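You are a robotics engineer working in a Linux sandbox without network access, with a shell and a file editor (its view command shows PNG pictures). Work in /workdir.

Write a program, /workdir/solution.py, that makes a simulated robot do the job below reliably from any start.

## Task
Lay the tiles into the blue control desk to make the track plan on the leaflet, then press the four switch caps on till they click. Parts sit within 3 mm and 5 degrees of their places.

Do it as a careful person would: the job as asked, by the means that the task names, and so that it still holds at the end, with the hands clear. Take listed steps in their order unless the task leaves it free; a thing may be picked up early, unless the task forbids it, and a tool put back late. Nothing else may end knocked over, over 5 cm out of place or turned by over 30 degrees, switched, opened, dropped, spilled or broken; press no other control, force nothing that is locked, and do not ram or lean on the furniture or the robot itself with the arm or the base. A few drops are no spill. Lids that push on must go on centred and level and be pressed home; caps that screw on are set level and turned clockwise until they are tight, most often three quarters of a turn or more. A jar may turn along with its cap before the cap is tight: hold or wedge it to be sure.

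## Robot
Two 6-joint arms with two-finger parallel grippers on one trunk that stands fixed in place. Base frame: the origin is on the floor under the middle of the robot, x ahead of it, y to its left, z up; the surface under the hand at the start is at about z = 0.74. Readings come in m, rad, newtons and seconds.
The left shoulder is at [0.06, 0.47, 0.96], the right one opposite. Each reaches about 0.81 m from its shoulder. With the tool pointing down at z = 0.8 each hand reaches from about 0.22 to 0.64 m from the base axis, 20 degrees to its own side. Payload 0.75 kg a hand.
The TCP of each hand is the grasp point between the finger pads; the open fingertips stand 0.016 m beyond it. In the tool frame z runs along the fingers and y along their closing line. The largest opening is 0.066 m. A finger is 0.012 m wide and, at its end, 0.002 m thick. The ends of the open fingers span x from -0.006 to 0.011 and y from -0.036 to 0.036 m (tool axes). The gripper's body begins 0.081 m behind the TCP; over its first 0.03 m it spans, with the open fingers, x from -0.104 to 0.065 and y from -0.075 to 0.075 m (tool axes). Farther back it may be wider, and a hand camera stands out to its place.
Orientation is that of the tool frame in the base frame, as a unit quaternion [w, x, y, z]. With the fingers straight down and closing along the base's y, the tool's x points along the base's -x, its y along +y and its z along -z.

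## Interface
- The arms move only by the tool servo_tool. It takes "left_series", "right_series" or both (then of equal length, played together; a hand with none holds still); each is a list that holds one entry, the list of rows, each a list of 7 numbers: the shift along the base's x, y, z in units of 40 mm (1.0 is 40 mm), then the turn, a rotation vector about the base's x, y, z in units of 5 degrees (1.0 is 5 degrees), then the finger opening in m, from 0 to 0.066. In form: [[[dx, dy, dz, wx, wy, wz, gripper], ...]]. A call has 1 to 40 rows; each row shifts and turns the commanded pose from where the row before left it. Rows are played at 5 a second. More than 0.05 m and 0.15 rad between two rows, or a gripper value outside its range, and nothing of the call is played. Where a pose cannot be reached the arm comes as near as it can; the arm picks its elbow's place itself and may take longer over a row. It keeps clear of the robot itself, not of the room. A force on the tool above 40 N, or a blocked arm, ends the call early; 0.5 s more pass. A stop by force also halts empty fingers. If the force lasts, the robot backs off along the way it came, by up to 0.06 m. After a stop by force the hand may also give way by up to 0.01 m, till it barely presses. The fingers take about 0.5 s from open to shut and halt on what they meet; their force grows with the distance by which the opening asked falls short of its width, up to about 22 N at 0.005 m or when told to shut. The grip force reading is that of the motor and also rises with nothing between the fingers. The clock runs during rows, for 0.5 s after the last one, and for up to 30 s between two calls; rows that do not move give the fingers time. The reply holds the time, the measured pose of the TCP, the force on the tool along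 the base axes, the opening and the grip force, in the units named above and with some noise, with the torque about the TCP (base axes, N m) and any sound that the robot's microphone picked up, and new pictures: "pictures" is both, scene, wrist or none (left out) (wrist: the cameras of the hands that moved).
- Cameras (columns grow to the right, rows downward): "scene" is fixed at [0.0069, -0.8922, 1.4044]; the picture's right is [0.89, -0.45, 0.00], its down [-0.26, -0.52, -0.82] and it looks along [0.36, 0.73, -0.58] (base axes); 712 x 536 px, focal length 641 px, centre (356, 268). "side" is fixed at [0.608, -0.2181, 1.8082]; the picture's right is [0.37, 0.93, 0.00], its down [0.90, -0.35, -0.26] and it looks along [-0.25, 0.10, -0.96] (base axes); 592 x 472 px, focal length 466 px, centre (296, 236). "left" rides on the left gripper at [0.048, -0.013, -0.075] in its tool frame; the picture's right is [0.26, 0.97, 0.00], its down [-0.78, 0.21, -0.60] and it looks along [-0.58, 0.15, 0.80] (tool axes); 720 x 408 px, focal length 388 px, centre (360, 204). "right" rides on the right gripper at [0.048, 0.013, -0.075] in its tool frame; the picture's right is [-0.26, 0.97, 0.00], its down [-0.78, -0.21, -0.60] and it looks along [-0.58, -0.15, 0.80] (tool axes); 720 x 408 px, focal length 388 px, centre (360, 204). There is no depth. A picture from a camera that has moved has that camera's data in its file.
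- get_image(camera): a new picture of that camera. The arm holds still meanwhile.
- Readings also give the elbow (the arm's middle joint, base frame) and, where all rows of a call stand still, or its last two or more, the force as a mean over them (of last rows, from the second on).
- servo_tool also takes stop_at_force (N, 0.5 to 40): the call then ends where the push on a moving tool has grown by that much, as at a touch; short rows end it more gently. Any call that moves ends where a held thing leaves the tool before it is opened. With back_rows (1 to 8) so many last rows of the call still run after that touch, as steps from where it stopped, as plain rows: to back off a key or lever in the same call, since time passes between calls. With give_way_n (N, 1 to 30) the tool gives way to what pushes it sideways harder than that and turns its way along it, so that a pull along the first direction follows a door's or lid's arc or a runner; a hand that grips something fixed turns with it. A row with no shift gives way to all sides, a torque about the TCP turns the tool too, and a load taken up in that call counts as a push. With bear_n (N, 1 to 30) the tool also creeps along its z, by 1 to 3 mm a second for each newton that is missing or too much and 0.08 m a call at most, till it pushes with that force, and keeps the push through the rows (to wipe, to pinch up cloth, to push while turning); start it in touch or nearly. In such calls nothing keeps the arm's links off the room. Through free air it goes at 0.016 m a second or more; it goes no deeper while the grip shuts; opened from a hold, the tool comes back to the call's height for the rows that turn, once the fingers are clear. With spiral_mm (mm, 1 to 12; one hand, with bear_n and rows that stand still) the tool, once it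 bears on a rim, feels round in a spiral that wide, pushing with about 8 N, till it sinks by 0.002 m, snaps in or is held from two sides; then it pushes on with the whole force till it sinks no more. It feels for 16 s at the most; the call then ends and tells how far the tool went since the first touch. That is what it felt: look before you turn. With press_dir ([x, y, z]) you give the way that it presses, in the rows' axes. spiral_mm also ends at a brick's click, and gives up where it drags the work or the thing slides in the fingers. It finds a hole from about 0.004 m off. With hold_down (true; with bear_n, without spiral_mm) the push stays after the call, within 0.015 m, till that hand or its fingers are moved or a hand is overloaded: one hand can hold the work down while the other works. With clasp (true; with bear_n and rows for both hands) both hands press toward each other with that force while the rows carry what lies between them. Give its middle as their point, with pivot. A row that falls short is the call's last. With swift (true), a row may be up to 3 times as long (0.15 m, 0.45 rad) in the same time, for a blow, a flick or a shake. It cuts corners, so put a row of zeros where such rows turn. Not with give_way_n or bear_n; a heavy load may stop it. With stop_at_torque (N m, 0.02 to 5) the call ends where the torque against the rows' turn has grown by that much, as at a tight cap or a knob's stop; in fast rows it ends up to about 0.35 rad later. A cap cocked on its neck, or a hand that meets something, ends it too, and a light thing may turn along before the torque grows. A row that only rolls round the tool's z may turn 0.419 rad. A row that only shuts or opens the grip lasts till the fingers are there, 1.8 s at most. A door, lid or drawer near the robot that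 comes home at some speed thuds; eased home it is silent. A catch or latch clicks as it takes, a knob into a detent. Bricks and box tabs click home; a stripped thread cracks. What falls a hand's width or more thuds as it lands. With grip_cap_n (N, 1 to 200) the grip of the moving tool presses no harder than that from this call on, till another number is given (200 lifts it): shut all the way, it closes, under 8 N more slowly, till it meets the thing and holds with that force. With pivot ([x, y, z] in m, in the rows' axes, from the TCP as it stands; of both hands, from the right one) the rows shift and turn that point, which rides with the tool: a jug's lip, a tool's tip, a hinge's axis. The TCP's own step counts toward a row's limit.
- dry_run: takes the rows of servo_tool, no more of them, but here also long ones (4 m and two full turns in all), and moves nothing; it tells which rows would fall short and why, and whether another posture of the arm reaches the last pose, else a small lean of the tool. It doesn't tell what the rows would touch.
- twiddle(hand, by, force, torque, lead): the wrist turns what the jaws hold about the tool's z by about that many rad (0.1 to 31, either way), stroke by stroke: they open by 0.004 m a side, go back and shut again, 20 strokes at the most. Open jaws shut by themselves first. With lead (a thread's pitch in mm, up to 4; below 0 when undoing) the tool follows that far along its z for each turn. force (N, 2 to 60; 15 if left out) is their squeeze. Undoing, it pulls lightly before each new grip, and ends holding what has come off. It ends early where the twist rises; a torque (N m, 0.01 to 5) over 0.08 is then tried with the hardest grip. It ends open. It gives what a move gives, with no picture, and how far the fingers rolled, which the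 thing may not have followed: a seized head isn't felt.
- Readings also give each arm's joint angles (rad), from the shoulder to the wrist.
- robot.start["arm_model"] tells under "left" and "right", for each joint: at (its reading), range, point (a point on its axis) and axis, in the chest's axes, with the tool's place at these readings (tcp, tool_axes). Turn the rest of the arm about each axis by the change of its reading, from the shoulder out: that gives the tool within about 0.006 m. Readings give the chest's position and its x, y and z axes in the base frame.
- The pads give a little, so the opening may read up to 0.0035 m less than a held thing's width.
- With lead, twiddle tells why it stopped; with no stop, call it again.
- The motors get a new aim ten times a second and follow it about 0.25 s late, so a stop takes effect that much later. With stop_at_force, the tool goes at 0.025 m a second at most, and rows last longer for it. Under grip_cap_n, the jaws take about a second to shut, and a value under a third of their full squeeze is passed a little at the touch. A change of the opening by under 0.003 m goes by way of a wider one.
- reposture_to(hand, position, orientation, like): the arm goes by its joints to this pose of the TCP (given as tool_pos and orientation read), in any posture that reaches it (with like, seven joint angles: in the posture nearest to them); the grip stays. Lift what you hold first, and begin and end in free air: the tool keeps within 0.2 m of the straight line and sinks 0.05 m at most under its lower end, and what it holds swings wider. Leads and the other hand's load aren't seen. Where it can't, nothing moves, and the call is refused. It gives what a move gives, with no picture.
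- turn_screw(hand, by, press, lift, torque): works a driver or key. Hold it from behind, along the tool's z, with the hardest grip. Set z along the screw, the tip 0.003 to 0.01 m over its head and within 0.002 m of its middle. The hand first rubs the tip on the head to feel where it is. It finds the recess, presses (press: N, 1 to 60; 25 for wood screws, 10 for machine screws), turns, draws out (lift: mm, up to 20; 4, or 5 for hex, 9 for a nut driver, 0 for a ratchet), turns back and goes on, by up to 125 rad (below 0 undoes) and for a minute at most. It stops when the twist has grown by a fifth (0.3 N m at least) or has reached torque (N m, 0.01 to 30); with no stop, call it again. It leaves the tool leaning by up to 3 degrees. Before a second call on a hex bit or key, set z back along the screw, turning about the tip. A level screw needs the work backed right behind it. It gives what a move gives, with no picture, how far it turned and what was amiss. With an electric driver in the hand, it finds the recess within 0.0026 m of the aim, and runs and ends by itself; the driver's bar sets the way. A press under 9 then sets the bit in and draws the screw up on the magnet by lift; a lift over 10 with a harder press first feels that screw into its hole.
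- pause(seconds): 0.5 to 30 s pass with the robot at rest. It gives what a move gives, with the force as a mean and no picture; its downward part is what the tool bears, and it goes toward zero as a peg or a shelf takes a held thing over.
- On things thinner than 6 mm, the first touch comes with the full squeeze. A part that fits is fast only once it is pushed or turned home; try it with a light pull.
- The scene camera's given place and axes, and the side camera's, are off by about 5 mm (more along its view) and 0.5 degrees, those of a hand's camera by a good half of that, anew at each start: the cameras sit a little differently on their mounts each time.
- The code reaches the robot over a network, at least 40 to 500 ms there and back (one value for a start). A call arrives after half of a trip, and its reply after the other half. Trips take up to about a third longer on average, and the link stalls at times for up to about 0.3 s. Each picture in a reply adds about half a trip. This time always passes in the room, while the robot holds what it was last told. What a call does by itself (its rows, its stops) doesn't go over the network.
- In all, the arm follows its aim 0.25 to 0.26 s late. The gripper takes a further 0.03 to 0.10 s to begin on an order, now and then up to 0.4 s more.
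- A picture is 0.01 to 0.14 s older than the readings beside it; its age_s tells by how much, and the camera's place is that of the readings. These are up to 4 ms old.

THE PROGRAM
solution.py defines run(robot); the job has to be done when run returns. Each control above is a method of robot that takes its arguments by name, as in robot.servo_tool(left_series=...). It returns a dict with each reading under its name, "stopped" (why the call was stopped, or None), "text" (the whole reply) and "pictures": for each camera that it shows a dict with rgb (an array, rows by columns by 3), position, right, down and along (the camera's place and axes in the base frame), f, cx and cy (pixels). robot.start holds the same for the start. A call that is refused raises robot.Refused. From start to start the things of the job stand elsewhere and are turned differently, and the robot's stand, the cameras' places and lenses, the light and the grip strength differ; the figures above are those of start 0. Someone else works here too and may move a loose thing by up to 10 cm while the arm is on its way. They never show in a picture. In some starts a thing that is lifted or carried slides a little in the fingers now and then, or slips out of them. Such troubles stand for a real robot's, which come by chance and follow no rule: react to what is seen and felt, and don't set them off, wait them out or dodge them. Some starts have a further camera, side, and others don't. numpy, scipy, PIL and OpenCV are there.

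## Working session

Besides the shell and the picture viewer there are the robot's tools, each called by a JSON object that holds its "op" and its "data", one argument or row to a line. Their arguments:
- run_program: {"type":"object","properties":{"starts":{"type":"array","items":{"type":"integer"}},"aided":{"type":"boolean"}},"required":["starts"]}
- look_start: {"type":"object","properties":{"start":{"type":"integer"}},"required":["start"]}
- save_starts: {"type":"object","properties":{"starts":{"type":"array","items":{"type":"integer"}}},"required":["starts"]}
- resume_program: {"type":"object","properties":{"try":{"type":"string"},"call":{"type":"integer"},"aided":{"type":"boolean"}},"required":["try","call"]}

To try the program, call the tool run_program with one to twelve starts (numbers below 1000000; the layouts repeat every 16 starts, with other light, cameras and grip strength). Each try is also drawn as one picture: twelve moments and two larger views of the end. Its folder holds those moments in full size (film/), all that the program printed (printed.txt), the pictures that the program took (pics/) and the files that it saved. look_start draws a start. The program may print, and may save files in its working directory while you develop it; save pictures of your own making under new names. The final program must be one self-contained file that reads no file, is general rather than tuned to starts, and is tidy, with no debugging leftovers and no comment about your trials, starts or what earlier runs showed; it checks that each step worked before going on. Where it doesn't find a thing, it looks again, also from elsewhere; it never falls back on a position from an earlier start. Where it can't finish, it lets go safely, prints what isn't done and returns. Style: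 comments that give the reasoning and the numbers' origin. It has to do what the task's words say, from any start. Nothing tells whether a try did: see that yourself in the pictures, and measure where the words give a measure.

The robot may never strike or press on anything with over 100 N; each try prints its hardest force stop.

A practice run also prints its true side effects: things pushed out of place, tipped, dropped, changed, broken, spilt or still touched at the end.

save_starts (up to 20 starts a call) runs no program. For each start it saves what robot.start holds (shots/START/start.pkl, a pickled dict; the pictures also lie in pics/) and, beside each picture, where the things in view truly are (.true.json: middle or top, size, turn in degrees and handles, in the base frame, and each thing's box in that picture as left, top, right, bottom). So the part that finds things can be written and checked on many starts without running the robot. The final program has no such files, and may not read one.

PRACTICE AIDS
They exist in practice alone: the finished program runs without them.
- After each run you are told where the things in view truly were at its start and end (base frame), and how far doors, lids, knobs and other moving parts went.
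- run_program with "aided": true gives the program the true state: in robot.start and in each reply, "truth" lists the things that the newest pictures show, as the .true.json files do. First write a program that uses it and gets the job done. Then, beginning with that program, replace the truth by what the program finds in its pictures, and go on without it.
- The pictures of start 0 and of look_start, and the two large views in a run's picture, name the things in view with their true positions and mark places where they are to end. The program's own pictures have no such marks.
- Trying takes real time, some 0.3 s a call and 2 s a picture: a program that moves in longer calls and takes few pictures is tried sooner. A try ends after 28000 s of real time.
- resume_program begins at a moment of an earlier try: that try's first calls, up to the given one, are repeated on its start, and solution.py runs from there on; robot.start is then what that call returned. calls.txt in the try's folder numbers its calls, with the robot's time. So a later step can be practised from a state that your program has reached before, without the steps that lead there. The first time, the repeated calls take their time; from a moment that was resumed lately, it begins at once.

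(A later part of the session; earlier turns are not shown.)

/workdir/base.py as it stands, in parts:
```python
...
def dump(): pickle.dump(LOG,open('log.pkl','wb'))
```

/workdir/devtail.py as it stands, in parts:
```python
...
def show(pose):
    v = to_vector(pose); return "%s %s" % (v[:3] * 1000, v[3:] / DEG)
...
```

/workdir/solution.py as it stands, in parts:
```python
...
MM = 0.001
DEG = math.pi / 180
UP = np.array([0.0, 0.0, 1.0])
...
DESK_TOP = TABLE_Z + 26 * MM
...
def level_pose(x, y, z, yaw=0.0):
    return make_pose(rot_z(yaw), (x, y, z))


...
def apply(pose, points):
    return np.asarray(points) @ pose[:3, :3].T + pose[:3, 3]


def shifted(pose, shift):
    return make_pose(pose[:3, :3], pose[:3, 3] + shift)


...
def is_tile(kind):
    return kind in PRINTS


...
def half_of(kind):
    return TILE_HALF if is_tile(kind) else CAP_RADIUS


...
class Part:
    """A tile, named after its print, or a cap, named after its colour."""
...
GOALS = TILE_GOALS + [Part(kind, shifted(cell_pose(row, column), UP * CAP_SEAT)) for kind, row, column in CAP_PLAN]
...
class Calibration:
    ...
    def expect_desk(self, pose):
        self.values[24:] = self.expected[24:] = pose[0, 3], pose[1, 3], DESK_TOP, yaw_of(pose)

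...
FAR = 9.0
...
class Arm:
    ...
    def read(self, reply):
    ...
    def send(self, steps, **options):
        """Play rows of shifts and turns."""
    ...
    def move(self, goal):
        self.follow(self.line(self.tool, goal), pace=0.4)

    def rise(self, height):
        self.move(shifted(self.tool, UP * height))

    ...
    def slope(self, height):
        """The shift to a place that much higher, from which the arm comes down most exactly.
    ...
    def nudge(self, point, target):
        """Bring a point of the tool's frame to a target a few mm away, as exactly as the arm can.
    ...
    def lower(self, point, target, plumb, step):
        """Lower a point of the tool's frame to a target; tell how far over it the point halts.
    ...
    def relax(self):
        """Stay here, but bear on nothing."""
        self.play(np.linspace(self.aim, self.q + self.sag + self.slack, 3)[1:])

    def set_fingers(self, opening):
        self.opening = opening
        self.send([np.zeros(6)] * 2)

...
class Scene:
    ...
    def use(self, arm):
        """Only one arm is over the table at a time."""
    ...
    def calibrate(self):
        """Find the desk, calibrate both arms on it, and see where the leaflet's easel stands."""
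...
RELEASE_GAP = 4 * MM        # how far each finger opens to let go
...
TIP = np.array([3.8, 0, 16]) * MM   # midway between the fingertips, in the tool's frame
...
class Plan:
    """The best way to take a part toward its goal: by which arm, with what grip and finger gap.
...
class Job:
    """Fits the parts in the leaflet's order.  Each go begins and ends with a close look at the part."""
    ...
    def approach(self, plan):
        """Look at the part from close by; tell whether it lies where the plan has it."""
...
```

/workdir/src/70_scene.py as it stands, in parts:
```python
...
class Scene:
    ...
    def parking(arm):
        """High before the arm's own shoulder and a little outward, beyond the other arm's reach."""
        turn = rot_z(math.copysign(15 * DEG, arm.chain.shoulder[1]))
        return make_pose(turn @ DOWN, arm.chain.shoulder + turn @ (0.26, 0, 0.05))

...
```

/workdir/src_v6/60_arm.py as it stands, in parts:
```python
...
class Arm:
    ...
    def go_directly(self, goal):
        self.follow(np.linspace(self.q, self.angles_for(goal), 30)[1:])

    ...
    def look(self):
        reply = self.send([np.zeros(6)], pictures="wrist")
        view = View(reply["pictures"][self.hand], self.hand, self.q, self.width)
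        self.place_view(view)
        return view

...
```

```bash
cd /workdir && cat build.sh; ls src; tail -150 runs/021_start2003/calls.txt | awk '{printf "%s:%s ", $1,$2}'; echo; ls runs/021_start2003/pics | grep png | tail -30
```

```text
#!/bin/bash
# build.sh [final]
cd /workdir
if [ "$1" = final ]; then cat src/*.py | grep -v '# DEV$' > solution.py; else cat src/*.py devtail.py $1 > solution.py; fi
python3 -c "import ast;ast.parse(open('solution.py').read())" && wc -l solution.py
00_head.py
10_geom.py
20_edges.py
30_models.py
35_parts.py
40_calib.py
50_room.py
60_arm.py
70_scene.py
80_plan.py
90_job.py
411:829.1 412:830.4 413:831.8 414:833.1 415:834.6 416:836.6 417:838.1 418:839.2 419:844.4 420:851.7 421:852.8 422:854.5 423:856.0 424:857.3 425:858.6 426:859.9 427:861.2 428:862.5 429:863.9 430:865.2 431:866.5 432:868.4 433:869.9 434:871.0 435:879.0 436:883.6 437:884.7 438:886.4 439:887.8 440:889.1 441:890.6 442:892.0 443:893.5 444:894.6 445:898.3 446:899.9 447:901.1 448:902.5 449:903.9 450:905.2 451:906.5 452:907.8 453:909.2 454:910.5 455:911.8 456:913.1 457:915.0 458:916.5 459:917.6 460:927.0 461:928.2 462:929.8 463:931.6 464:932.9 465:934.3 466:935.7 467:937.0 468:938.5 469:939.8 470:941.1 471:943.0 472:944.6 473:945.7 474:953.5 475:959.0 476:960.2 477:962.0 478:963.7 479:965.0 480:966.3 481:967.6 482:969.1 483:970.3 484:974.5 485:976.0 486:977.1 487:978.9 488:980.2 489:981.6 490:982.9 491:984.2 492:985.5 493:986.9 494:988.2 495:989.5 496:991.4 497:992.8 498:993.9 499:999.3 500:1003.4 501:1004.6 502:1006.2 503:1008.0 504:1009.3 505:1010.7 506:1012.0 507:1013.5 508:1014.8 509:1016.1 510:1017.4 511:1019.3 512:1020.8 513:1021.9 514:1026.6 515:1031.2 516:1032.3 517:1034.0 518:1035.5 519:1036.9 520:1038.2 521:1039.6 522:1041.1 523:1042.4 524:1050.2 525:1051.7 526:1052.8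 527:1054.5 528:1055.9 529:1057.2 530:1058.5 531:1059.9 532:1061.2 533:1062.6 534:1063.9 535:1065.2 536:1067.1 537:1068.8 538:1069.9 539:1075.4 540:1082.1 541:1083.3 542:1084.9 543:1086.4 544:1087.7 545:1089.1 546:1090.4 547:1091.8 548:1093.1 549:1094.3 550:1095.7 551:1097.0 552:1098.9 553:1100.4 554:1101.5 555:1104.2 556:1105.3 557:1114.8 558:1116.7 559:1117.8 560:1122.4 
436_right.png
438_right.png
440_right.png
444_right.png
446_right.png
453_right.png
456_right.png
468_right.png
471_left.png
484_left.png
488_right.png
495_right.png
498_right.png
510_right.png
512_right.png
525_right.png
528_left.png
535_left.png
538_left.png
551_left.png
554_right.png
566_right.png
569_left.png
577_left.png
580_left.png
592_left.png
595_right.png
609_right.png
611_right.png
614_right.png
```

```bash
cd /workdir && cat devtail.py && sed -n '/^class Scene/,/def track_desk/p' solution.py && sed -n '/^def grips_of/,/def free_spots/p' solution.py
```

```text
# ---- development only
import pickle as _pickle, time as _time
np.set_printoptions(precision=1, suppress=True, linewidth=220)
_STATE = {"n": 0, "pic": 0, "t": 0.0, "file": "dbg.txt"}
def note(*a):
    with open(_STATE["file"], "a") as f: print("c%d p%d %.0fs" % (_STATE["n"], _STATE["pic"], _STATE["t"]), *a, file=f)
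def show(pose):
    v = to_vector(pose); return "%s %s" % (v[:3] * 1000, v[3:] / DEG)
class Recorder:
    def __init__(s, robot):
        s.robot = robot; s.start = robot.start; s.Refused = robot.Refused
        s.live = type(robot).__name__ != "Replay"
        s.log("start", {}, robot.start)
    def log(s, name, kw, r):
        if not s.live: return
        r = dict(r); r["pictures"] = {c: {k: v for k, v in p.items() if k != "rgb"} for c, p in (r.get("pictures") or {}).items()}
        with open("log.pkl", "ab") as f: _pickle.dump((name, kw, r, _STATE["pic"]), f)
    def __getattr__(s, name):
        def call(**kw):
            if _STATE["n"] > _STATE.get("max", 1400): raise RuntimeError("dev guard")
            r = getattr(s.robot, name)(**kw)
            _STATE["n"] += 1; _STATE["pic"] += bool(r.get("pictures")); _STATE["t"] = r.get("time_s", _STATE["t"])
            s.log(name, kw, r)
            extra = [l for l in r["text"].split("\n") if not l.startswith(("left_", "right_", "chest", "time", "stops so far", "stopped in")) and "allow a turn" not in l]
            if r["stopped"] or (extra and name != "get_image"): note("  !!", r["stopped"], extra)
            return r
        return call

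main = run
def run(robot):
    import traceback
    t0 = _time.time(); c0 = _time.process_time()
    try: main(Recorder(robot))
    except Exception: print(traceback.format_exc()[-1500:])
    note("real %.0f s, cpu %.0f s" % (_time.time() - t0, _time.process_time() - c0))
class Scene:
    """The arms, the desk and the parts, as the hand cameras have seen them."""

    def __init__(self, robot):
        self.calibration = Calibration(robot.start, {hand: Chain(robot.start, hand) for hand in HANDS})
        self.room = Room()
        self.arms = [Arm(robot, hand, self.calibration, self.room) for hand in reversed(HANDS)]
        self.active = None
        self.loose = []         # parts with their poses in the base frame
        self.fitted = []        # parts with their poses in the desk's frame
        self.open_views = {}    # for each arm a view with its fingers wide open
        self.guesses = []       # the poses that have been taken for tumbled parts
        self.random = np.random.default_rng(0)

    @property
    def desk(self):
        return self.room.desk

    def undone(self):
        return [goal for goal in GOALS if goal not in self.fitted]

    def lacks(self, kind):
        """Whether fewer loose parts of this kind are known than are still needed."""
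        return sum(part.kind == kind for part in self.loose) < sum(goal.kind == kind for goal in self.undone())

    def all_parts(self):
        return self.loose + [Part(part.kind, self.desk @ part.pose) for part in self.fitted]

    @staticmethod
    def parking(arm):
        """High before the arm's own shoulder and a little outward, beyond the other arm's reach."""
        turn = rot_z(math.copysign(15 * DEG, arm.chain.shoulder[1]))
        return make_pose(turn @ DOWN, arm.chain.shoulder + turn @ (0.26, 0, 0.05))

    def use(self, arm):
        """Only one arm is over the table at a time."""
        if self.active not in (None, arm):
            try:
                self.active.travel(self.parking(self.active))
            except Halted:
                self.active.rise(50 * MM)
                self.active.travel(self.parking(self.active))
        self.active = arm

    def look_from(self, arm, tool):
        self.use(arm)
        with contextlib.suppress(Halted):
            arm.travel(tool)
        return arm.look()

    def calibrate(self):
        """Find the desk, calibrate both arms on it, and see where the leaflet's easel stands."""
        for arm in self.arms:
            arm.opening = WIDE_OPEN
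            arm.go_directly(self.parking(arm))
            self.sight_fingers(arm, arm.look())
        self.discover_desk()
        views = []
        for arm in sorted(self.arms, key=lambda arm: arm is not self.active):
            views += self.calibrate_arm(arm)
            side = -np.sign(arm.chain.shoulder[1])
            tools = self.gazes(arm, apply(self.desk, (side * LEAFLET[0] / 2, 0.17, 0)))
            if len(tools):
                views.append(self.look_from(arm, tools[abs(arm.angles_for(tools)[:, [3, 5]]).sum(1).argmin()]))
        for view in views:
            next(arm for arm in self.arms if arm.hand == view.hand).place_view(view)
        self.room.find_leaflet(views)
        for view in views:
            self.notice(view)

    def gazes(self, arm, target):
        """Poses for looking at a target that are safe for an arm which is some centimetres off."""
        tools = np.array([gazing_at(target, distance, yaw * DEG, tilt * DEG) for distance in (0.24, 0.3, 0.36)
                          for yaw in range(0, 360, 20) for tilt in range(-20, 51, 10)])
        return tools[(arm.strain(tools) < 0.3) & (self.room.clearance(tools) > 0.04) & (tools[:, 2, 3] > CRUISE_Z)]

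    def sight_fingers(self, arm, view):
        """The fingers' edges tell where the camera sits on the hand."""
        view.uncover()
        fit = search_fit(view, finger_edges(view.opening), invert(self.calibration.mount(arm.hand)),
                         spread_of(3, 3, 0.3, 0.3), radii=(20, 10, 4, 2))
        if fit.quality > 0.75:
            self.calibration.add(view, fit, of_desk=False)
            self.open_views[arm] = view
        arm.place_view(view)

    def discover_desk(self):
        """Look down on the table from the height at which the hands start, till the desk shows."""
        right, left = self.arms
        for arm, x, y in ((right, 0.35, -0.12), (right, 0.35, -0.3), (right, 0.3, -0.02), (right, 0.3, -0.5),
                          (left, 0.35, 0.05), (left, 0.35, 0.25)):
            if self.active not in (None, arm):
                self.active.go_directly(self.parking(self.active))
            self.active = arm
            arm.go_directly(make_pose(tool_rotation(0, 5 * DEG), (x, y, TABLE_Z + 0.29)))
            view = arm.look()
            fit = self.fit_empty_desk(view, (0.15, 0.75, y - 0.35, y + 0.35))
            if fit.quality > 0.82 and fit.visible > 0.5 and front_share(view, view.camera @ fit.pose) > 0.75:
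                self.calibration.expect_desk(view.camera @ fit.pose)
                self.calibrate_by(view, fit)
                return
        raise Stuck("the control desk was not found")

    def fit_empty_desk(self, view, area):
        """Its edges match nearly as well half a turn round, so the yellow strip decides."""
        pose = view.camera @ self.match_desk(view, find_desk(view, area, np.arange(0, 360, 4) * DEG)).pose
        pose = max(pose, pose @ level_pose(0, 0, 0, math.pi), key=lambda pose: front_share(view, pose))
        return Fit(view, DESK_EDGES, invert(view.camera) @ pose, spread_of(4, 12, 3, 2), (4, 3, 2, 2))

    def calibrate_by(self, view, fit):
        self.calibration.add(view, fit, of_desk=True)
        self.room.desk = self.room.anchor = self.calibration.desk

    def fit_desk(self, view, guess, spread, held=None, tries=4):
        """Fit what shows of the desk, and of the prints that lie in it, near this pose."""
        edges = np.vstack([DESK_EDGES] + [moved_edges(part.pose, PRINT_EDGES[part.kind])
                                          for part in self.fitted if is_tile(part.kind)])
        parts = [Part(part.kind, guess @ part.pose) for part in self.fitted] + self.loose + ([held] if held else [])
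        return search_fit(view, unhidden(view, edges, guess, parts), invert(view.camera) @ guess, spread, tries=tries)

    def match_desk(self, view, rough, held=None):
        """The pockets also match one place along, so those places are tried too.

        The right place has a quality over 0.9 and a wrong one under 0.6; all limits for the desk lie between.
        """
        fits = [self.fit_desk(view, rough @ level_pose(x * PITCH, y * PITCH, 0), spread_of(4, 12, 3, 2), held)
                for x, y in ((0, 0), (1, 0), (-1, 0), (0, 1), (0, -1))]
        return max(fits, key=lambda fit: fit.quality * min(fit.visible, 0.4))

    def seek_desk(self, view, held=None):
        """Fit the desk in a view of all of it, even if it isn't quite where it is expected."""
        fit = self.fit_desk(view, self.desk, spread_of(4, 4, 1, 1), held)
        if fit.quality < 0.8:
            x, y = self.desk[:2, 3]
            yaws = yaw_of(self.desk) + np.arange(-45, 46, 3) * DEG
            other = self.match_desk(view, find_desk(view, (x - 0.25, x + 0.25, y - 0.25, y + 0.25), yaws), held)
            return max(fit, other, key=lambda fit: fit.quality)
        return fit

    def calibrate_arm(self, arm):
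        """Look at the desk from five postures that differ as much as they can."""
        tools, views = self.gazes(arm, self.desk[:3, 3]), []
        postures = arm.angles_for(tools) * (3, 2, 2, 1, 1.5, 0.7)
        novelty, sightings = 100 + tools[:, 2, 3], 0
        for _ in range(min(10, len(tools))):
            choice = novelty.argmax()
            novelty = np.minimum(novelty, np.linalg.norm(postures - postures[choice], axis=1))
            view = self.look_from(arm, tools[choice])
            views.append(view)
            if sightings == 0 or arm not in self.open_views:
                self.sight_fingers(arm, view)
            fit = self.seek_desk(view)
            if fit.quality > 0.8 and front_share(view, view.camera @ fit.pose) > 0.6:
                self.calibrate_by(view, fit)
                sightings += 1
            if sightings >= 5 and arm in self.open_views:
                return views
        raise Stuck(f"the {arm.hand} hand's camera could not be calibrated")

    def track_desk(self, view, held=None):
def grips_of(kind, askew):
    """The tool's poses in the part's frame, and the strain that each counts for.

    A deep grip lets a part slide a little without falling.  A shallow one gets a tile into
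    its pocket before the fingers meet its neighbours.  Grips askew are for tight corners.
    """
    # How deep the fingertips reach, how they are swivelled and rolled, and the strain of that.
    styles = [(13 * MM, 0, 0, 0.0), (7.5 * MM, 0, 0, 0.7)] if is_tile(kind) else [(11.5 * MM, 0, 0, 0.0)]
    if askew:
        styles += [(11 * MM, swivel * 11 * DEG, roll * 10 * DEG, 1 + 0.7 * swivel ** 2 + roll ** 2)
                   for swivel in (range(-2, 3) if is_tile(kind) else [0]) for roll in (-1, 0, 1)]
    grips, strains = [], []
    for (depth, swivel, roll, strain), turn, tilt in itertools.product(styles, range(4 if is_tile(kind) else 1), TILTS):
        rotation = tool_rotation(0, tilt)
        position = -rotation @ (TIP - (0, 0, 0.4 * depth))
        position[2] = -depth - (FINGER_END @ rotation[2]).min()
        skew = level_pose(0, 0, -depth, turn * 90 * DEG + swivel) @ from_vector([0, 0, 0, roll, 0, 0])
        grips.append(skew @ make_pose(rotation, position + UP * depth))
        strains.append(strain + ((tilt - 3 * DEG) / (30 * DEG)) ** 2)
    return np.array(grips), np.array(strains)


def righting_grips(kind):
    """Like grips_of, but from all round, for a part that lies on its side or on its top."""
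    reach = 2.5 * MM if is_tile(kind) else 4.5 * MM     # how near to the top face the fingertips come
    grips = []
    for turn, tilt in itertools.product(range(4 if is_tile(kind) else 1), range(50, 311, 10)):
        rotation = tool_rotation(turn * 90 * DEG, tilt * DEG)
        position = -rotation @ (TIP - (0, 0, 4.5 * MM))
        position[2] = -reach - (FINGER_END[:4] @ rotation[2]).max()
        grips.append(make_pose(rotation, position))
    usual, strains = grips_of(kind, askew=False)
    return np.r_[usual, grips], np.r_[strains, np.full(len(grips), 2.5)]


def rough_grips(part):
    """Like grips_of, but from above and across the middle, for a tile that leans at an odd angle."""
    middle = apply(part.pose, middle_of(part.kind))
    grips, strains = [], []
    for yaw, tilt, height in itertools.product(range(0, 360, 15), range(-15, 31, 15), (-6, 0, 6)):
        rotation = tool_rotation(yaw * DEG, tilt * DEG)
        grips.append(invert(part.pose) @ make_pose(rotation, middle + UP * height * MM - rotation @ TIP))
        strains.append(3 + height / 6 + (tilt / 30) ** 2)
    return np.array(grips), np.array(strains)


def slant(tools):
    """The hand comes straight down: its fingers should be level with each other, and its camera look downward."""
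    return (tools[..., 2, 1] / math.sin(20 * DEG)) ** 4 + 50 * np.maximum(tools[..., 2, :3] @ GAZE + 0.38, 0)


class Plan:
    """The best way to take a part toward its goal: by which arm, with what grip and finger gap.

    No arm reaches everything in every turn, so there are also spots on the table where the
    part can be set down and gripped anew, each with the strain of the way on from there.
    A rough plan only takes a leaning tile to such a spot, where it settles by itself.
    tried lists the tool's poses in the goes that this goal has already taken.
    """

    def __init__(self, scene, part, goal, rough, tried):
        self.scene, self.part, self.goal, self.rough, self.tried = scene, part, goal, rough, tried
        self.others = [other for other in scene.all_parts() if other is not part or rough]
        kind = part.kind
        if rough:
            self.spots = self.free_spots([(part.pose[:3, :3], TILE_HEIGHT / 2)], margin=35 * MM)
            self.choose(*rough_grips(part))
        elif tilt_of(part.pose) > 50 * DEG:
            # The hand tilts through little more than a right angle, so the way may lead over the part's side.
            # A tile that is let go 10 degrees short of that topples onto its foot.
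            sides = [(rot_y((80 if is_tile(kind) else 90) * DEG) @ rot_z(turn * 90 * DEG), half_of(kind))
                     for turn in range(4)]
            ends = [(rotation, height_of(kind) / 2) for rotation in (np.eye(3), DOWN)]
            self.spots = self.free_spots(sides + ends, margin=35 * MM)
            self.choose(*righting_grips(kind))
        else:
            self.spots = self.free_spots([(np.eye(3), height_of(kind) / 2)], margin=14 * MM)
            self.choose(*grips_of(kind, askew=False))
            if self.total > 3 * DETOUR:
                self.choose(*grips_of(kind, askew=True))

    def choose(self, grips, awkward):
        """Take the arm, turn and grip with the least strain in all, over ways with up to three spots."""
        scene, part = self.scene, self.part
        likes = part.pose[None] if self.rough else like_poses(part.kind, part.pose)
        tools = likes[:, None] @ grips
        tight = np.array([8 * np.maximum(1 - self.finger_room(tools, gap) / (3 * MM), 0) + 1.5 * rank
                          for rank, gap in enumerate(REACH_GAPS)])
        taking = np.array([self.strain(arm, tools) + 0.1 * (arm is not scene.active) for arm in scene.arms])
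        taking += tight.min(0) + slant(tools) + awkward + self.staleness(tools)
        placing = np.array([self.goal_strain(arm, grips).min(0) + 0.5 * awkward for arm in scene.arms])[:, None]
        resting = np.array([self.strain(arm, self.spots[:, None] @ grips) for arm in scene.arms])
        retaking = DETOUR + resting + slant(self.spots[:, None] @ grips) + awkward
        topples = self.rough | is_tile(part.kind) & (abs(self.spots[:, 2, 2]) < 0.5)
        leaving = placing
        for _ in range(3):
            self.onward = np.where(topples, 2 * DETOUR, (retaking + leaving).min((0, 2)))
            leaving = np.minimum(placing, (resting + self.onward[:, None]).min(1, keepdims=True))
        total = taking + leaving
        arm, like, grip = np.unravel_index(total.argmin(), total.shape)
        self.total, self.arm = total[arm, like, grip], scene.arms[arm]
        part.pose, self.grip, self.gap = likes[like], grips[grip], REACH_GAPS[tight[:, like, grip].argmin()]

    def staleness(self, tools):
        """A pose that has been tried twice, to within 30 degrees or 35 mm, gives way to others."""
        goes = sum(np.linalg.norm((tools - old) * (1, 1, 1, 20), axis=(-2, -1)) < 0.72 for old in self.tried)
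        return DETOUR * np.maximum(goes - 1, 0)

    def is_held(self):
        """The pads give, so the opening reads up to 3.5 mm less than the part's width; askew, it reads more."""
        share = self.arm.width / (2 * half_of(self.part.kind) - 3.5 * MM)
        return share > 0.2 if self.rough else 0.95 < share < 1.35

    def strain(self, arm, tools):
        """The arm's strain in these poses and above them; infinite where the hand's body has no room."""
        strain = arm.strain(tools)
        easy = np.isfinite(strain)
        room = (self.distance(carried(tools[easy], BODY_BALLS[:, :3])) - BODY_BALLS[:, 3]).min(-1)
        strain[easy] = (np.maximum(strain[easy], arm.strain(at_cruise(tools[easy])))
                        + np.where(room < 0, np.inf, 2 * np.maximum(1 - room / (8 * MM), 0)))
        return strain

    def distance(self, points):
        """From the table, the desk with its pins, and the other parts."""
        local, stem = apply(invert(self.scene.desk), points), ((-5 * MM, -5 * MM, -FAR), (5 * MM, 5 * MM, 0))
        return np.min([points[..., 2] - TABLE_Z, self.scene.room.desk_distance(points)]
                      + [box_distance(local - pin[:3, 3], *stem) for pin in PINS]
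                      + [part_distance(part, points) for part in self.others], axis=0)

    def finger_room(self, tools, gap):
        """How near the fingers come to anything else when they stand that far off the part."""
        one = FINGER_END + (0, half_of(self.part.kind) + gap, 0)
        return self.distance(carried(tools, np.vstack([one, one * (1, -1, 1)]))).min(-1)

    def shortfall(self, tools):
        """How far over each of these poses the fingers first have room to open."""
        heights = np.arange(0, 21, 0.75) * MM
        raised = np.repeat(tools[:, None], len(heights), axis=1)
        raised[..., 2, 3] += heights
        return np.where(self.finger_room(raised, RELEASE_GAP) > 0.1 * MM, heights, heights[-1]).min(1)

    def goal_strain(self, arm, grips):
        """For each of the goal's like poses and each grip."""
        tools = like_poses(self.goal.kind, self.scene.desk @ self.goal.pose)[:, None] @ grips
        if self.rough:
            return np.full(tools.shape[:2], np.inf)
        strain = self.strain(arm, tools) + slant(tools)
        easy = np.isfinite(strain)
        short = self.shortfall(tools[easy])
        strain[easy] += (0.04 * short + np.maximum(short - GUIDED, 0)) / MM
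        return strain

    def free_spots(self, postures, margin):
```

```bash
cd /workdir && cp solution.py final_v6.py && cat > x23.py <<'EOF'

def main(robot):
    job = Job(robot)
    scene = job.scene
    scene.fitted = list(GOALS)
    def discover():
        pose = level_pose(0.435, -0.005, DESK_TOP, -90 * DEG)
        scene.calibration.expect_desk(pose)
        scene.room.desk = scene.room.anchor = pose
        scene.active = scene.arms[0]
    scene.discover_desk = discover
    scene.calibrate()
    scene.loose = []
    for goal in [g for g in GOALS if not is_tile(g.kind)][:3]:
        scene.fitted.remove(goal)
        part = Part(goal.kind, scene.desk @ goal.pose)
        scene.loose.append(part)
        plan = Plan(scene, part, goal, False, [])
        arm = plan.arm
        arm.sounds = []
        print("cap at", show(part.pose), "approach", job.approach(plan))
        r = arm.send([np.zeros(6)], pictures="wrist")
        print("  truth", [(t.get("middle")) for t in r.get("truth", []) if "cap" in str(t.get("name"))][:8])
        tool = part.pose @ plan.grip
        arm.opening = 2 * (half_of(part.kind) + plan.gap)
        arm.move(shifted(tool, UP * 5 * MM + arm.slope(18 * MM)))
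        arm.lower(TIP, apply(tool, TIP), plumb=5 * MM, step=7 * MM)
        arm.set_fingers(0)
        z0 = arm.tool[2, 3]
        start = apply(arm.tool, TIP)
        for i in range(1, 9):
            arm.nudge(TIP, start + UP * i * 1.0 * MM)
            print("  rise %.1f" % ((arm.tool[2, 3] - z0) / MM), arm.sounds)
            if arm.sounds: break
        arm.lower(TIP, start, plumb=FAR, step=3 * MM)
        arm.relax()
        arm.set_fingers(2 * (half_of(part.kind) + RELEASE_GAP))
        arm.rise(30 * MM)
        scene.loose.remove(part)
        scene.fitted.append(goal)
    scene.use(None)
EOF
./build.sh x23.py
```

```text
2178 solution.py
```

{"op": "resume_program", "data": {
  "try": "021_start2003",
  "call": 560,
  "aided": true
}}

```text
start 2003: the program ran to its end; ended at 1123 s after 0 calls; force stops 0; side effects: none; picture: runs/022_start2003/film.png
truly, at the start (base frame, m): buffer stop tile middle [0.464, -0.281, 0.751], turned -115.0 degrees; platform tile middle [0.456, 0.181, 0.751], turned -66.0 degrees; curve tile middle [0.302, -0.246, 0.751], turned 96.0 degrees; engine shed tile middle [0.533, 0.196, 0.751], turned -179.0 degrees; signal tile middle [0.263, 0.077, 0.751], turned -152.0 degrees; points tile middle [0.529, -0.163, 0.751], turned 95.0 degrees; points tile middle [0.487, 0.297, 0.751], turned 135.0 degrees; mirrored points tile middle [0.274, 0.231, 0.751], turned 161.0 degrees; blank tile middle [0.387, -0.205, 0.751], turned 85.0 degrees; curve tile middle [0.604, 0.269, 0.751], turned -104.0 degrees; straight tile middle [0.355, 0.149, 0.751], turned 7.0 degrees; turntable tile middle [0.28, -0.061, 0.751], turned -173.0 degrees; black switch cap middle [0.661, 0.291, 0.748], turned -168.0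 degrees; black switch cap middle [0.372, -0.284, 0.748], turned -49.0 degrees; black switch cap middle [0.592, -0.315, 0.748], turned -10.0 degrees; green switch cap middle [0.379, 0.237, 0.748], turned -125.0 degrees
truly, at the end (base frame, m): buffer stop tile middle [0.481, 0.064, 0.765], turned 90.0 degrees; platform tile middle [0.481, 0.018, 0.765], turned -90.0 degrees; curve tile middle [0.481, -0.028, 0.765], turned 0.0 degrees; engine shed tile middle [0.481, -0.074, 0.765], turned 0.0 degrees; signal tile middle [0.435, 0.064, 0.765], turned -90.0 degrees; points tile middle [0.435, -0.028, 0.765], turned 90.0 degrees; points tile middle [0.435, 0.018, 0.765], turned -90.0 degrees; mirrored points tile middle [0.435, -0.074, 0.765], turned -90.0 degrees; blank tile middle [0.389, 0.064, 0.765], turned 180.0 degrees; curve tile middle [0.389, 0.018, 0.765], turned 180.0 degrees; straight tile middle [0.389, -0.028, 0.765], turned 90.0 degrees; turntable tile middle [0.389, -0.074, 0.765], turned -90.0 degrees; black switch cap middle [0.435, -0.074, 0.785], turned 145.0 degrees; black switch cap middle [0.435, 0.018, 0.785], turned 176.0 degrees; black switch cap middle [0.435, -0.028, 0.786], turned 50.0 degrees; green switch cap middle [0.389, -0.074, 0.785], turned 71.0 degrees
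Traceback (most recent call last):
  File "solution.py", line 2135, in run
    try: main(Recorder(robot))
         ~~~~^^^^^^^^^^^^^^^^^
  File "solution.py", line 2140, in main
    job = Job(robot)
  File "solution.py", line 1836, in __init__
    self.scene = Scene(robot)
                 ~~~~~^^^^^^^
  File "solution.py", line 1246, in __init__
    self.calibration = Calibration(robot.start, {hand: Chain(robot.start, hand) for hand in HANDS})
                       ~~~~~~~~~~~^^^^^^^^^^^^^^^^^^^^^^^^^^^^^^^^^^^^^^^^^^^^^^^^^^^^^^^^^^^^^^^^^
  File "solution.py", line 775, in __init__
    @ View(start["pictures"][hand]).camera for hand, chain in chains.items()}
           ~~~~~~~~~~~~~~~~~^^^^^^
KeyError: 'left'
```

```bash
cd /workdir && python3 - <<'EOF'
s=open('x23.py').read()
s=s.replace('''def main(robot):
    job = Job(robot)''','''def main(robot):
    z = [[[0, 0, 0, 0, 0, 0, 0.066]]]
    r = robot.servo_tool(left_series=z, right_series=z, pictures="wrist")
    robot.start = {**robot.start, **r}
    job = Job(robot)''')
open('x23.py','w').write(s)
EOF
./build.sh x23.py; sed -n '/^class Chain/,/def angles/p' solution.py
```

```text
2181 solution.py
class Chain:
    """One arm: waist, shoulder, elbow and a wrist whose three axes meet in a point.

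    Angles are counted as on the right arm; three of the left arm's axes are mirrored.
    """

    def __init__(self, start, hand):
        model = start["arm_model"][hand]
        self.signs = np.array([-1, 1, 1, -1, 1, -1]) if hand == "left" else np.ones(6)
        shoulder, elbow, wrist = (np.array(model["point"][i]) for i in (1, 3, 5))
        self.shoulder = shoulder + np.round(start["chest position"], 3)
        self.upper = np.linalg.norm(elbow - shoulder)
        self.fore = np.linalg.norm(wrist - elbow)
        self.hand = np.linalg.norm(model["tcp"] - wrist)
        at = self.angles(model["at"])
        forward, _, up = rot_z(-at[0]) @ (elbow - shoulder)
        self.crank = math.atan2(forward, up) - at[1]    # the upper arm is L-shaped
        self.low, self.high = np.delete(np.array(model["range"]), 2, axis=0).T

    def angles(self, reading):
```

{"op": "resume_program", "data": {
  "try": "021_start2003",
  "call": 560,
  "aided": true
}}

```text
start 2003: the program ran to its end; ended at 1200 s after 26 calls; force stops 0; side effects: none; picture: runs/023_start2003/film.png
truly, at the start (base frame, m): buffer stop tile middle [0.464, -0.281, 0.751], turned -115.0 degrees; platform tile middle [0.456, 0.181, 0.751], turned -66.0 degrees; curve tile middle [0.302, -0.246, 0.751], turned 96.0 degrees; engine shed tile middle [0.533, 0.196, 0.751], turned -179.0 degrees; signal tile middle [0.263, 0.077, 0.751], turned -152.0 degrees; points tile middle [0.529, -0.163, 0.751], turned 95.0 degrees; points tile middle [0.487, 0.297, 0.751], turned 135.0 degrees; mirrored points tile middle [0.274, 0.231, 0.751], turned 161.0 degrees; blank tile middle [0.387, -0.205, 0.751], turned 85.0 degrees; curve tile middle [0.604, 0.269, 0.751], turned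 -104.0 degrees; straight tile middle [0.355, 0.149, 0.751], turned 7.0 degrees; turntable tile middle [0.28, -0.061, 0.751], turned -173.0 degrees; black switch cap middle [0.661, 0.291, 0.748], turned -168.0 degrees; black switch cap middle [0.372, -0.284, 0.748], turned -49.0 degrees; black switch cap middle [0.592, -0.315, 0.748], turned -10.0 degrees; green switch cap middle [0.379, 0.237, 0.748], turned -125.0 degrees
truly, at the end (base frame, m): buffer stop tile middle [0.481, 0.064, 0.765], turned 90.0 degrees; platform tile middle [0.481, 0.018, 0.765], turned -90.0 degrees; curve tile middle [0.481, -0.028, 0.765], turned 0.0 degrees; engine shed tile middle [0.481, -0.074, 0.765], turned 0.0 degrees; signal tile middle [0.435, 0.064, 0.765], turned -90.0 degrees; points tile middle [0.435, -0.028, 0.765], turned 90.0 degrees; points tile middle [0.435, 0.018, 0.765], turned -90.0 degrees; mirrored points tile middle [0.435, -0.074, 0.765], turned -90.0 degrees; blank tile middle [0.389, 0.064, 0.765], turned 180.0 degrees; curve tile middle [0.389, 0.018, 0.765], turned 180.0 degrees; straight tile middle [0.389, -0.028, 0.765], turned 90.0 degrees; turntable tile middle [0.389, -0.074, 0.765], turned -90.0 degrees; black switch cap middle [0.435, -0.074, 0.785], turned 145.0 degrees; black switch cap middle [0.435, 0.018, 0.785], turned 176.0 degrees; black switch cap middle [0.435, -0.028, 0.786], turned 50.0 degrees; green switch cap middle [0.389, -0.074, 0.785], turned 71.0 degrees
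Traceback (most recent call last):
  File "solution.py", line 2135, in run
    try: main(Recorder(robot))
         ~~~~^^^^^^^^^^^^^^^^^
  File "solution.py", line 2152, in main
    scene.calibrate()
    ~~~~~~~~~~~~~~~^^
  File "solution.py", line 1301, in calibrate
    views += self.calibrate_arm(arm)
             ~~~~~~~~~~~~~~~~~~^^^^^
  File "solution.py", line 1403, in calibrate_arm
    raise Stuck(f"the {arm.hand} hand's camera could not be calibrated")
<run_path>.Stuck: the right hand's camera could not be calibrated
```

```bash
cd /workdir && sed -n '/^class Calibration/,/^# -----/p' solution.py && sed -n '/^class Room/,/def find_leaflet/p' solution.py | head -40
```

```text
class Calibration:
    """The joint offsets and camera mounts of both arms and the desk's pose, by least squares.

    The unknowns are, for each hand, six offsets and six numbers for its camera's mount,
    and then the desk's x, y, z and yaw.
    """

    # Spreads after the task's figures: 2 to 6 degrees at the hand, some mm at its camera.
    ARM_SPREAD = np.r_[0.02, 0.02, 0.02, 0.05, 0.03, 0.06, 3 * MM, 3 * MM, 5 * MM, np.full(3, 0.35 * DEG)]
    DESK_SPREAD = np.array([50 * MM, 50 * MM, 1 * MM, 10 * DEG])
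    WOBBLE = spread_of(0.3, 0.3, 0.12, 0.12)    # what this model leaves unexplained of a camera's pose

    def __init__(self, start, chains):
        self.chains = chains
        self.values = np.zeros(28)
        self.expected = np.zeros(28)
        self.sightings = []
        self.given_mounts = {
            hand: invert(chain.forward(chain.angles(start["arm_model"][hand]["at"])))
            @ View(start["pictures"][hand]).camera for hand, chain in chains.items()}

    @staticmethod
    def slots(hand):
        first = 12 * HANDS.index(hand)
        return slice(first, first + 6), slice(first + 6, first + 12)

    def offsets(self, hand):
        return self.values[self.slots(hand)[0]]

    def mount(self, hand):
        return self.given_mounts[hand] @ from_vector(self.values[self.slots(hand)[1]])

    def tool(self, hand, q):
        """Where the tool truly is when the joints read q."""
        return self.chains[hand].forward(q + self.offsets(hand))

    @property
    def desk(self):
        return level_pose(*self.values[24:])

    def expect_desk(self, pose):
        self.values[24:] = self.expected[24:] = pose[0, 3], pose[1, 3], DESK_TOP, yaw_of(pose)

    def add(self, view, fit, of_desk):
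        """Take in a fit of the desk, or else of the fingers."""
        carry = adjoint(invert(fit.pose)) * self.WOBBLE
        info = fit.info @ np.linalg.inv(np.eye(6) + carry @ carry.T @ fit.info)
        self.sightings.append((view.hand, view.q if of_desk else None, invert(fit.pose), info))
        for _ in range(8):
            if self.improve() < 0.5 * MM:
                break

    def improve(self):
        prior = 1 / np.r_[self.ARM_SPREAD, self.ARM_SPREAD, self.DESK_SPREAD] ** 2
        normal, gradient = np.diag(prior), prior * (self.values - self.expected)
        desk, mounts = self.desk, {hand: self.mount(hand) for hand in HANDS}
        for hand, q, seen, info in self.sightings:
            offset_slots, mount_slots = self.slots(hand)
            jacobian = np.zeros((6, 28))
            camera = mounts[hand]               # in the frame of what was seen
            if q is not None:
                tool, points, axes = self.chains[hand].links(q + self.offsets(hand))
                camera = invert(desk) @ tool @ camera
                jacobian[:, offset_slots] = -adjoint(invert(desk)) @ np.c_[np.cross(points, axes), axes].T
                jacobian[:3, 24:27], jacobian[5, 27] = desk[:3, :3].T, 1
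            jacobian[:, mount_slots] = -adjoint(camera)
            miss = to_vector(seen @ invert(camera))
            weighted = jacobian.T @ info / math.sqrt(1 + miss @ info @ miss / 25)
            normal += weighted @ jacobian
            gradient += weighted @ miss
        change = np.linalg.solve(normal, gradient)
        self.values -= change
        return abs(change).max()


# ---------------------------------------------------------------- what the hands must keep clear of
class Room:
    """The desk is loose; the furniture is placed by where the desk stood at first."""

    def __init__(self):
        self.desk = self.anchor = None
        # The leaflet stands somewhere behind the desk: till it is seen, it is taken as wider and nearer.
        self.easel, self.easel_width = level_pose(0, 0.11, TABLE_Z - DESK_TOP), 0.7

    def furniture_distance(self, points):
        local = apply(invert(self.anchor), points)
        return np.min([easel_distance(self.easel, self.easel_width, local),
                       easel_distance(OTHER_EASEL, LEAFLET[0], local), box_distance(points, *PLATFORM)]
                      + [box_distance(local, *piece) for piece in FURNITURE], axis=0)

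    def desk_distance(self, points):
        return box_distance(apply(invert(self.desk), points), np.r_[-DESK_HALF, -FAR], np.r_[DESK_HALF, 0])

    def clearance(self, tools):
        return (self.furniture_distance(carried(tools, HAND_BALLS[:, :3])) - HAND_BALLS[:, 3]).min(-1)

    def in_sight(self, eye, points):
        """Which points neither the furniture nor the desk hides from the eye."""
        rays = points + np.linspace(0, 0.8, 12)[:, None, None] ** 2 * (eye - points)
        return (np.minimum(self.furniture_distance(rays) - 5 * MM, self.desk_distance(rays)) > 0).all(0)

    def find_leaflet(self, views):
```

```bash
cd /workdir && cat > x24.py <<'EOF'

def main(robot):
    import json
    scene = Job(robot).scene
    scene.calibrate()
    c = scene.calibration
    json.dump({"values": c.values.tolist(), "mounts": {h: m.tolist() for h, m in c.given_mounts.items()},
               "easel": scene.room.easel.tolist(), "width": float(scene.room.easel_width)}, open("cal.json", "w"))
EOF
./build.sh x24.py
```

```text
2145 solution.py
```

{"op": "run_program", "data": {
  "starts": [2003],
  "aided": true
}}

```text
start 2003: the program ran to its end; ended at 105 s after 33 calls; force stops 0; side effects: none; picture: runs/024_start2003/film.png
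truly, at the start (base frame, m): buffer stop tile middle [0.464, -0.281, 0.751], turned -115.0 degrees; platform tile middle [0.456, 0.181, 0.751], turned -66.0 degrees; curve tile middle [0.302, -0.246, 0.751], turned 96.0 degrees; engine shed tile middle [0.533, 0.196, 0.751], turned -179.0 degrees; signal tile middle [0.263, 0.077, 0.751], turned -152.0 degrees; points tile middle [0.529, -0.163, 0.751], turned 95.0 degrees; points tile middle [0.487, 0.297, 0.751], turned 135.0 degrees; mirrored points tile middle [0.274, 0.231, 0.751], turned 161.0 degrees; blank tile middle [0.387, -0.205, 0.751], turned 85.0 degrees; curve tile middle [0.604, 0.269, 0.751], turned -104.0 degrees; straight tile middle [0.355, 0.149, 0.751], turned 7.0 degrees; turntable tile middle [0.28, -0.061, 0.751], turned -173.0 degrees; black switch cap middle [0.661, 0.291, 0.748], turned -168.0 degrees; black switch cap middle [0.372, -0.284, 0.748], turned -49.0 degrees; black switch cap middle [0.592, -0.315, 0.748], turned -10.0 degrees; green switch cap middle [0.379, 0.237, 0.748], turned -125.0 degrees
truly, at the end (base frame, m): buffer stop tile middle [0.464, -0.281, 0.751], turned -115.0 degrees; platform tile middle [0.456, 0.181, 0.751], turned -66.0 degrees; curve tile middle [0.302, -0.246, 0.751], turned 96.0 degrees; engine shed tile middle [0.533, 0.196, 0.751], turned -179.0 degrees; signal tile middle [0.263, 0.077, 0.751], turned -152.0 degrees; points tile middle [0.529, -0.163, 0.751], turned 95.0 degrees; points tile middle [0.487, 0.297, 0.751], turned 135.0 degrees; mirrored points tile middle [0.274, 0.231, 0.751], turned 161.0 degrees; blank tile middle [0.387, -0.205, 0.751], turned 85.0 degrees; curve tile middle [0.604, 0.269, 0.751], turned -104.0 degrees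; straight tile middle [0.355, 0.149, 0.751], turned 7.0 degrees; turntable tile middle [0.28, -0.061, 0.751], turned -173.0 degrees; black switch cap middle [0.661, 0.291, 0.748], turned -168.0 degrees; black switch cap middle [0.372, -0.284, 0.748], turned -49.0 degrees; black switch cap middle [0.592, -0.315, 0.748], turned -10.0 degrees; green switch cap middle [0.379, 0.237, 0.748], turned -125.0 degrees
```

```bash
cd /workdir && python3 - <<'EOF'
import json,re
cal=open('runs/024_start2003/cal.json').read()
s=open('x23.py').read()
a=s.index("    def discover():"); b=s.index("    scene.loose = []")
s=s[:a]+'''    cal = %s
    c = scene.calibration
    c.values[:] = cal["values"]
    c.given_mounts = {h: np.array(m) for h, m in cal["mounts"].items()}
    scene.room.desk = scene.room.anchor = c.desk
    scene.room.easel, scene.room.easel_width = np.array(cal["easel"]), cal["width"]
    for arm in scene.arms:
        arm.go_directly(scene.parking(arm))
        scene.open_views[arm] = arm.look()
''' % cal + s[b:]
open('x23.py','w').write(s)
EOF
./build.sh x23.py
```

```text
2183 solution.py
```

{"op": "resume_program", "data": {
  "try": "021_start2003",
  "call": 560,
  "aided": true
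}}

```text
start 2003: the program ran to its end; ended at 1213 s after 54 calls; force stops 0; side effects: none; picture: runs/025_start2003/film.png
truly, at the start (base frame, m): buffer stop tile middle [0.464, -0.281, 0.751], turned -115.0 degrees; platform tile middle [0.456, 0.181, 0.751], turned -66.0 degrees; curve tile middle [0.302, -0.246, 0.751], turned 96.0 degrees; engine shed tile middle [0.533, 0.196, 0.751], turned -179.0 degrees; signal tile middle [0.263, 0.077, 0.751], turned -152.0 degrees; points tile middle [0.529, -0.163, 0.751], turned 95.0 degrees; points tile middle [0.487, 0.297, 0.751], turned 135.0 degrees; mirrored points tile middle [0.274, 0.231, 0.751], turned 161.0 degrees; blank tile middle [0.387, -0.205, 0.751], turned 85.0 degrees; curve tile middle [0.604, 0.269, 0.751], turned -104.0 degrees; straight tile middle [0.355, 0.149, 0.751], turned 7.0 degrees; turntable tile middle [0.28, -0.061, 0.751], turned -173.0 degrees; black switch cap middle [0.661, 0.291, 0.748], turned -168.0 degrees; black switch cap middle [0.372, -0.284, 0.748], turned -49.0 degrees; black switch cap middle [0.592, -0.315, 0.748], turned -10.0 degrees; green switch cap middle [0.379, 0.237, 0.748], turned -125.0 degrees
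truly, at the end (base frame, m): buffer stop tile middle [0.48, 0.063, 0.765], turned 89.0 degrees; platform tile middle [0.48, 0.017, 0.765], turned -90.0 degrees; curve tile middle [0.48, -0.029, 0.765], turned 0.0 degrees; engine shed tile middle [0.479, -0.075, 0.765], turned 0.0 degrees; signal tile middle [0.434, 0.063, 0.765], turned -90.0 degrees; points tile middle [0.433, -0.029, 0.765], turned 90.0 degrees; points tile middle [0.434, 0.017, 0.765], turned -90.0 degrees; mirrored points tile middle [0.433, -0.075, 0.765], turned -90.0 degrees; blank tile middle [0.389, 0.064, 0.765], turned 180.0 degrees; curve tile middle [0.388, 0.018, 0.765], turned 180.0 degrees; straight tile middle [0.388, -0.028, 0.765], turned 90.0 degrees; turntable tile middle [0.387, -0.075, 0.765], turned -90.0 degrees; black switch cap middle [0.433, -0.075, 0.786], turned 143.0 degrees; black switch cap middle [0.434, 0.017, 0.786], turned 176.0 degrees; black switch cap middle [0.434, -0.029, 0.786], turned 50.0 degrees; green switch cap middle [0.387, -0.074, 0.785], turned 71.0 degrees
cap at [434.7  16.  794.7] [ 0.   0.  89.5] approach True
  truth [None, None, None, None]
  rise 0.0 []
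  rise 0.1 []
  rise 2.0 ['pop']
cap at [434.3 -30.  794.7] [ -0.   -0.  -90.5] approach True
  truth [None, None, None, None]
  rise 0.1 []
  rise 0.1 []
  rise 1.2 ['pop']
cap at [433.9 -76.  794.7] [ -0.   -0.  -90.5] approach True
  truth [None, None, None, None]
  rise 0.0 []
  rise 0.1 []
  rise 2.9 ['pop']
```

```bash
cd /workdir && ./build.sh final && md5sum solution.py final_v6.py; awk '{$1="";$2="";print}' runs/018_start1012/calls.txt | sort | uniq -c; cat runs/02[01]_*/calls.txt | awk '{$1="";$2="";print}' | sort | uniq -c; grep -n '!!' runs/018_start1012/dbg.txt | grep -v snap | head; cat runs/021_start2003/pics/614_right.json | head -30
```

```text
2077 solution.py
7a5ac8f12d35da4b8ad4e7e97294e545  solution.py
7a5ac8f12d35da4b8ad4e7e97294e545  final_v6.py
    592   s servo_tool
   9724   s servo_tool
246:c206 p47 379s   !! stopped in row 9 (left hand): the held thing left the tool; the commanded pose is now the measured one []
{"position": [0.4479, -0.0061, 0.9968], "right": [0.9795, -0.1674, -0.1124], "down": [-0.1484, -0.9758, 0.1611], "along": [-0.1367, -0.1411, -0.9805], "f": 387.5, "cx": 360.0, "cy": 204.0, "age_s": 0.046}
```

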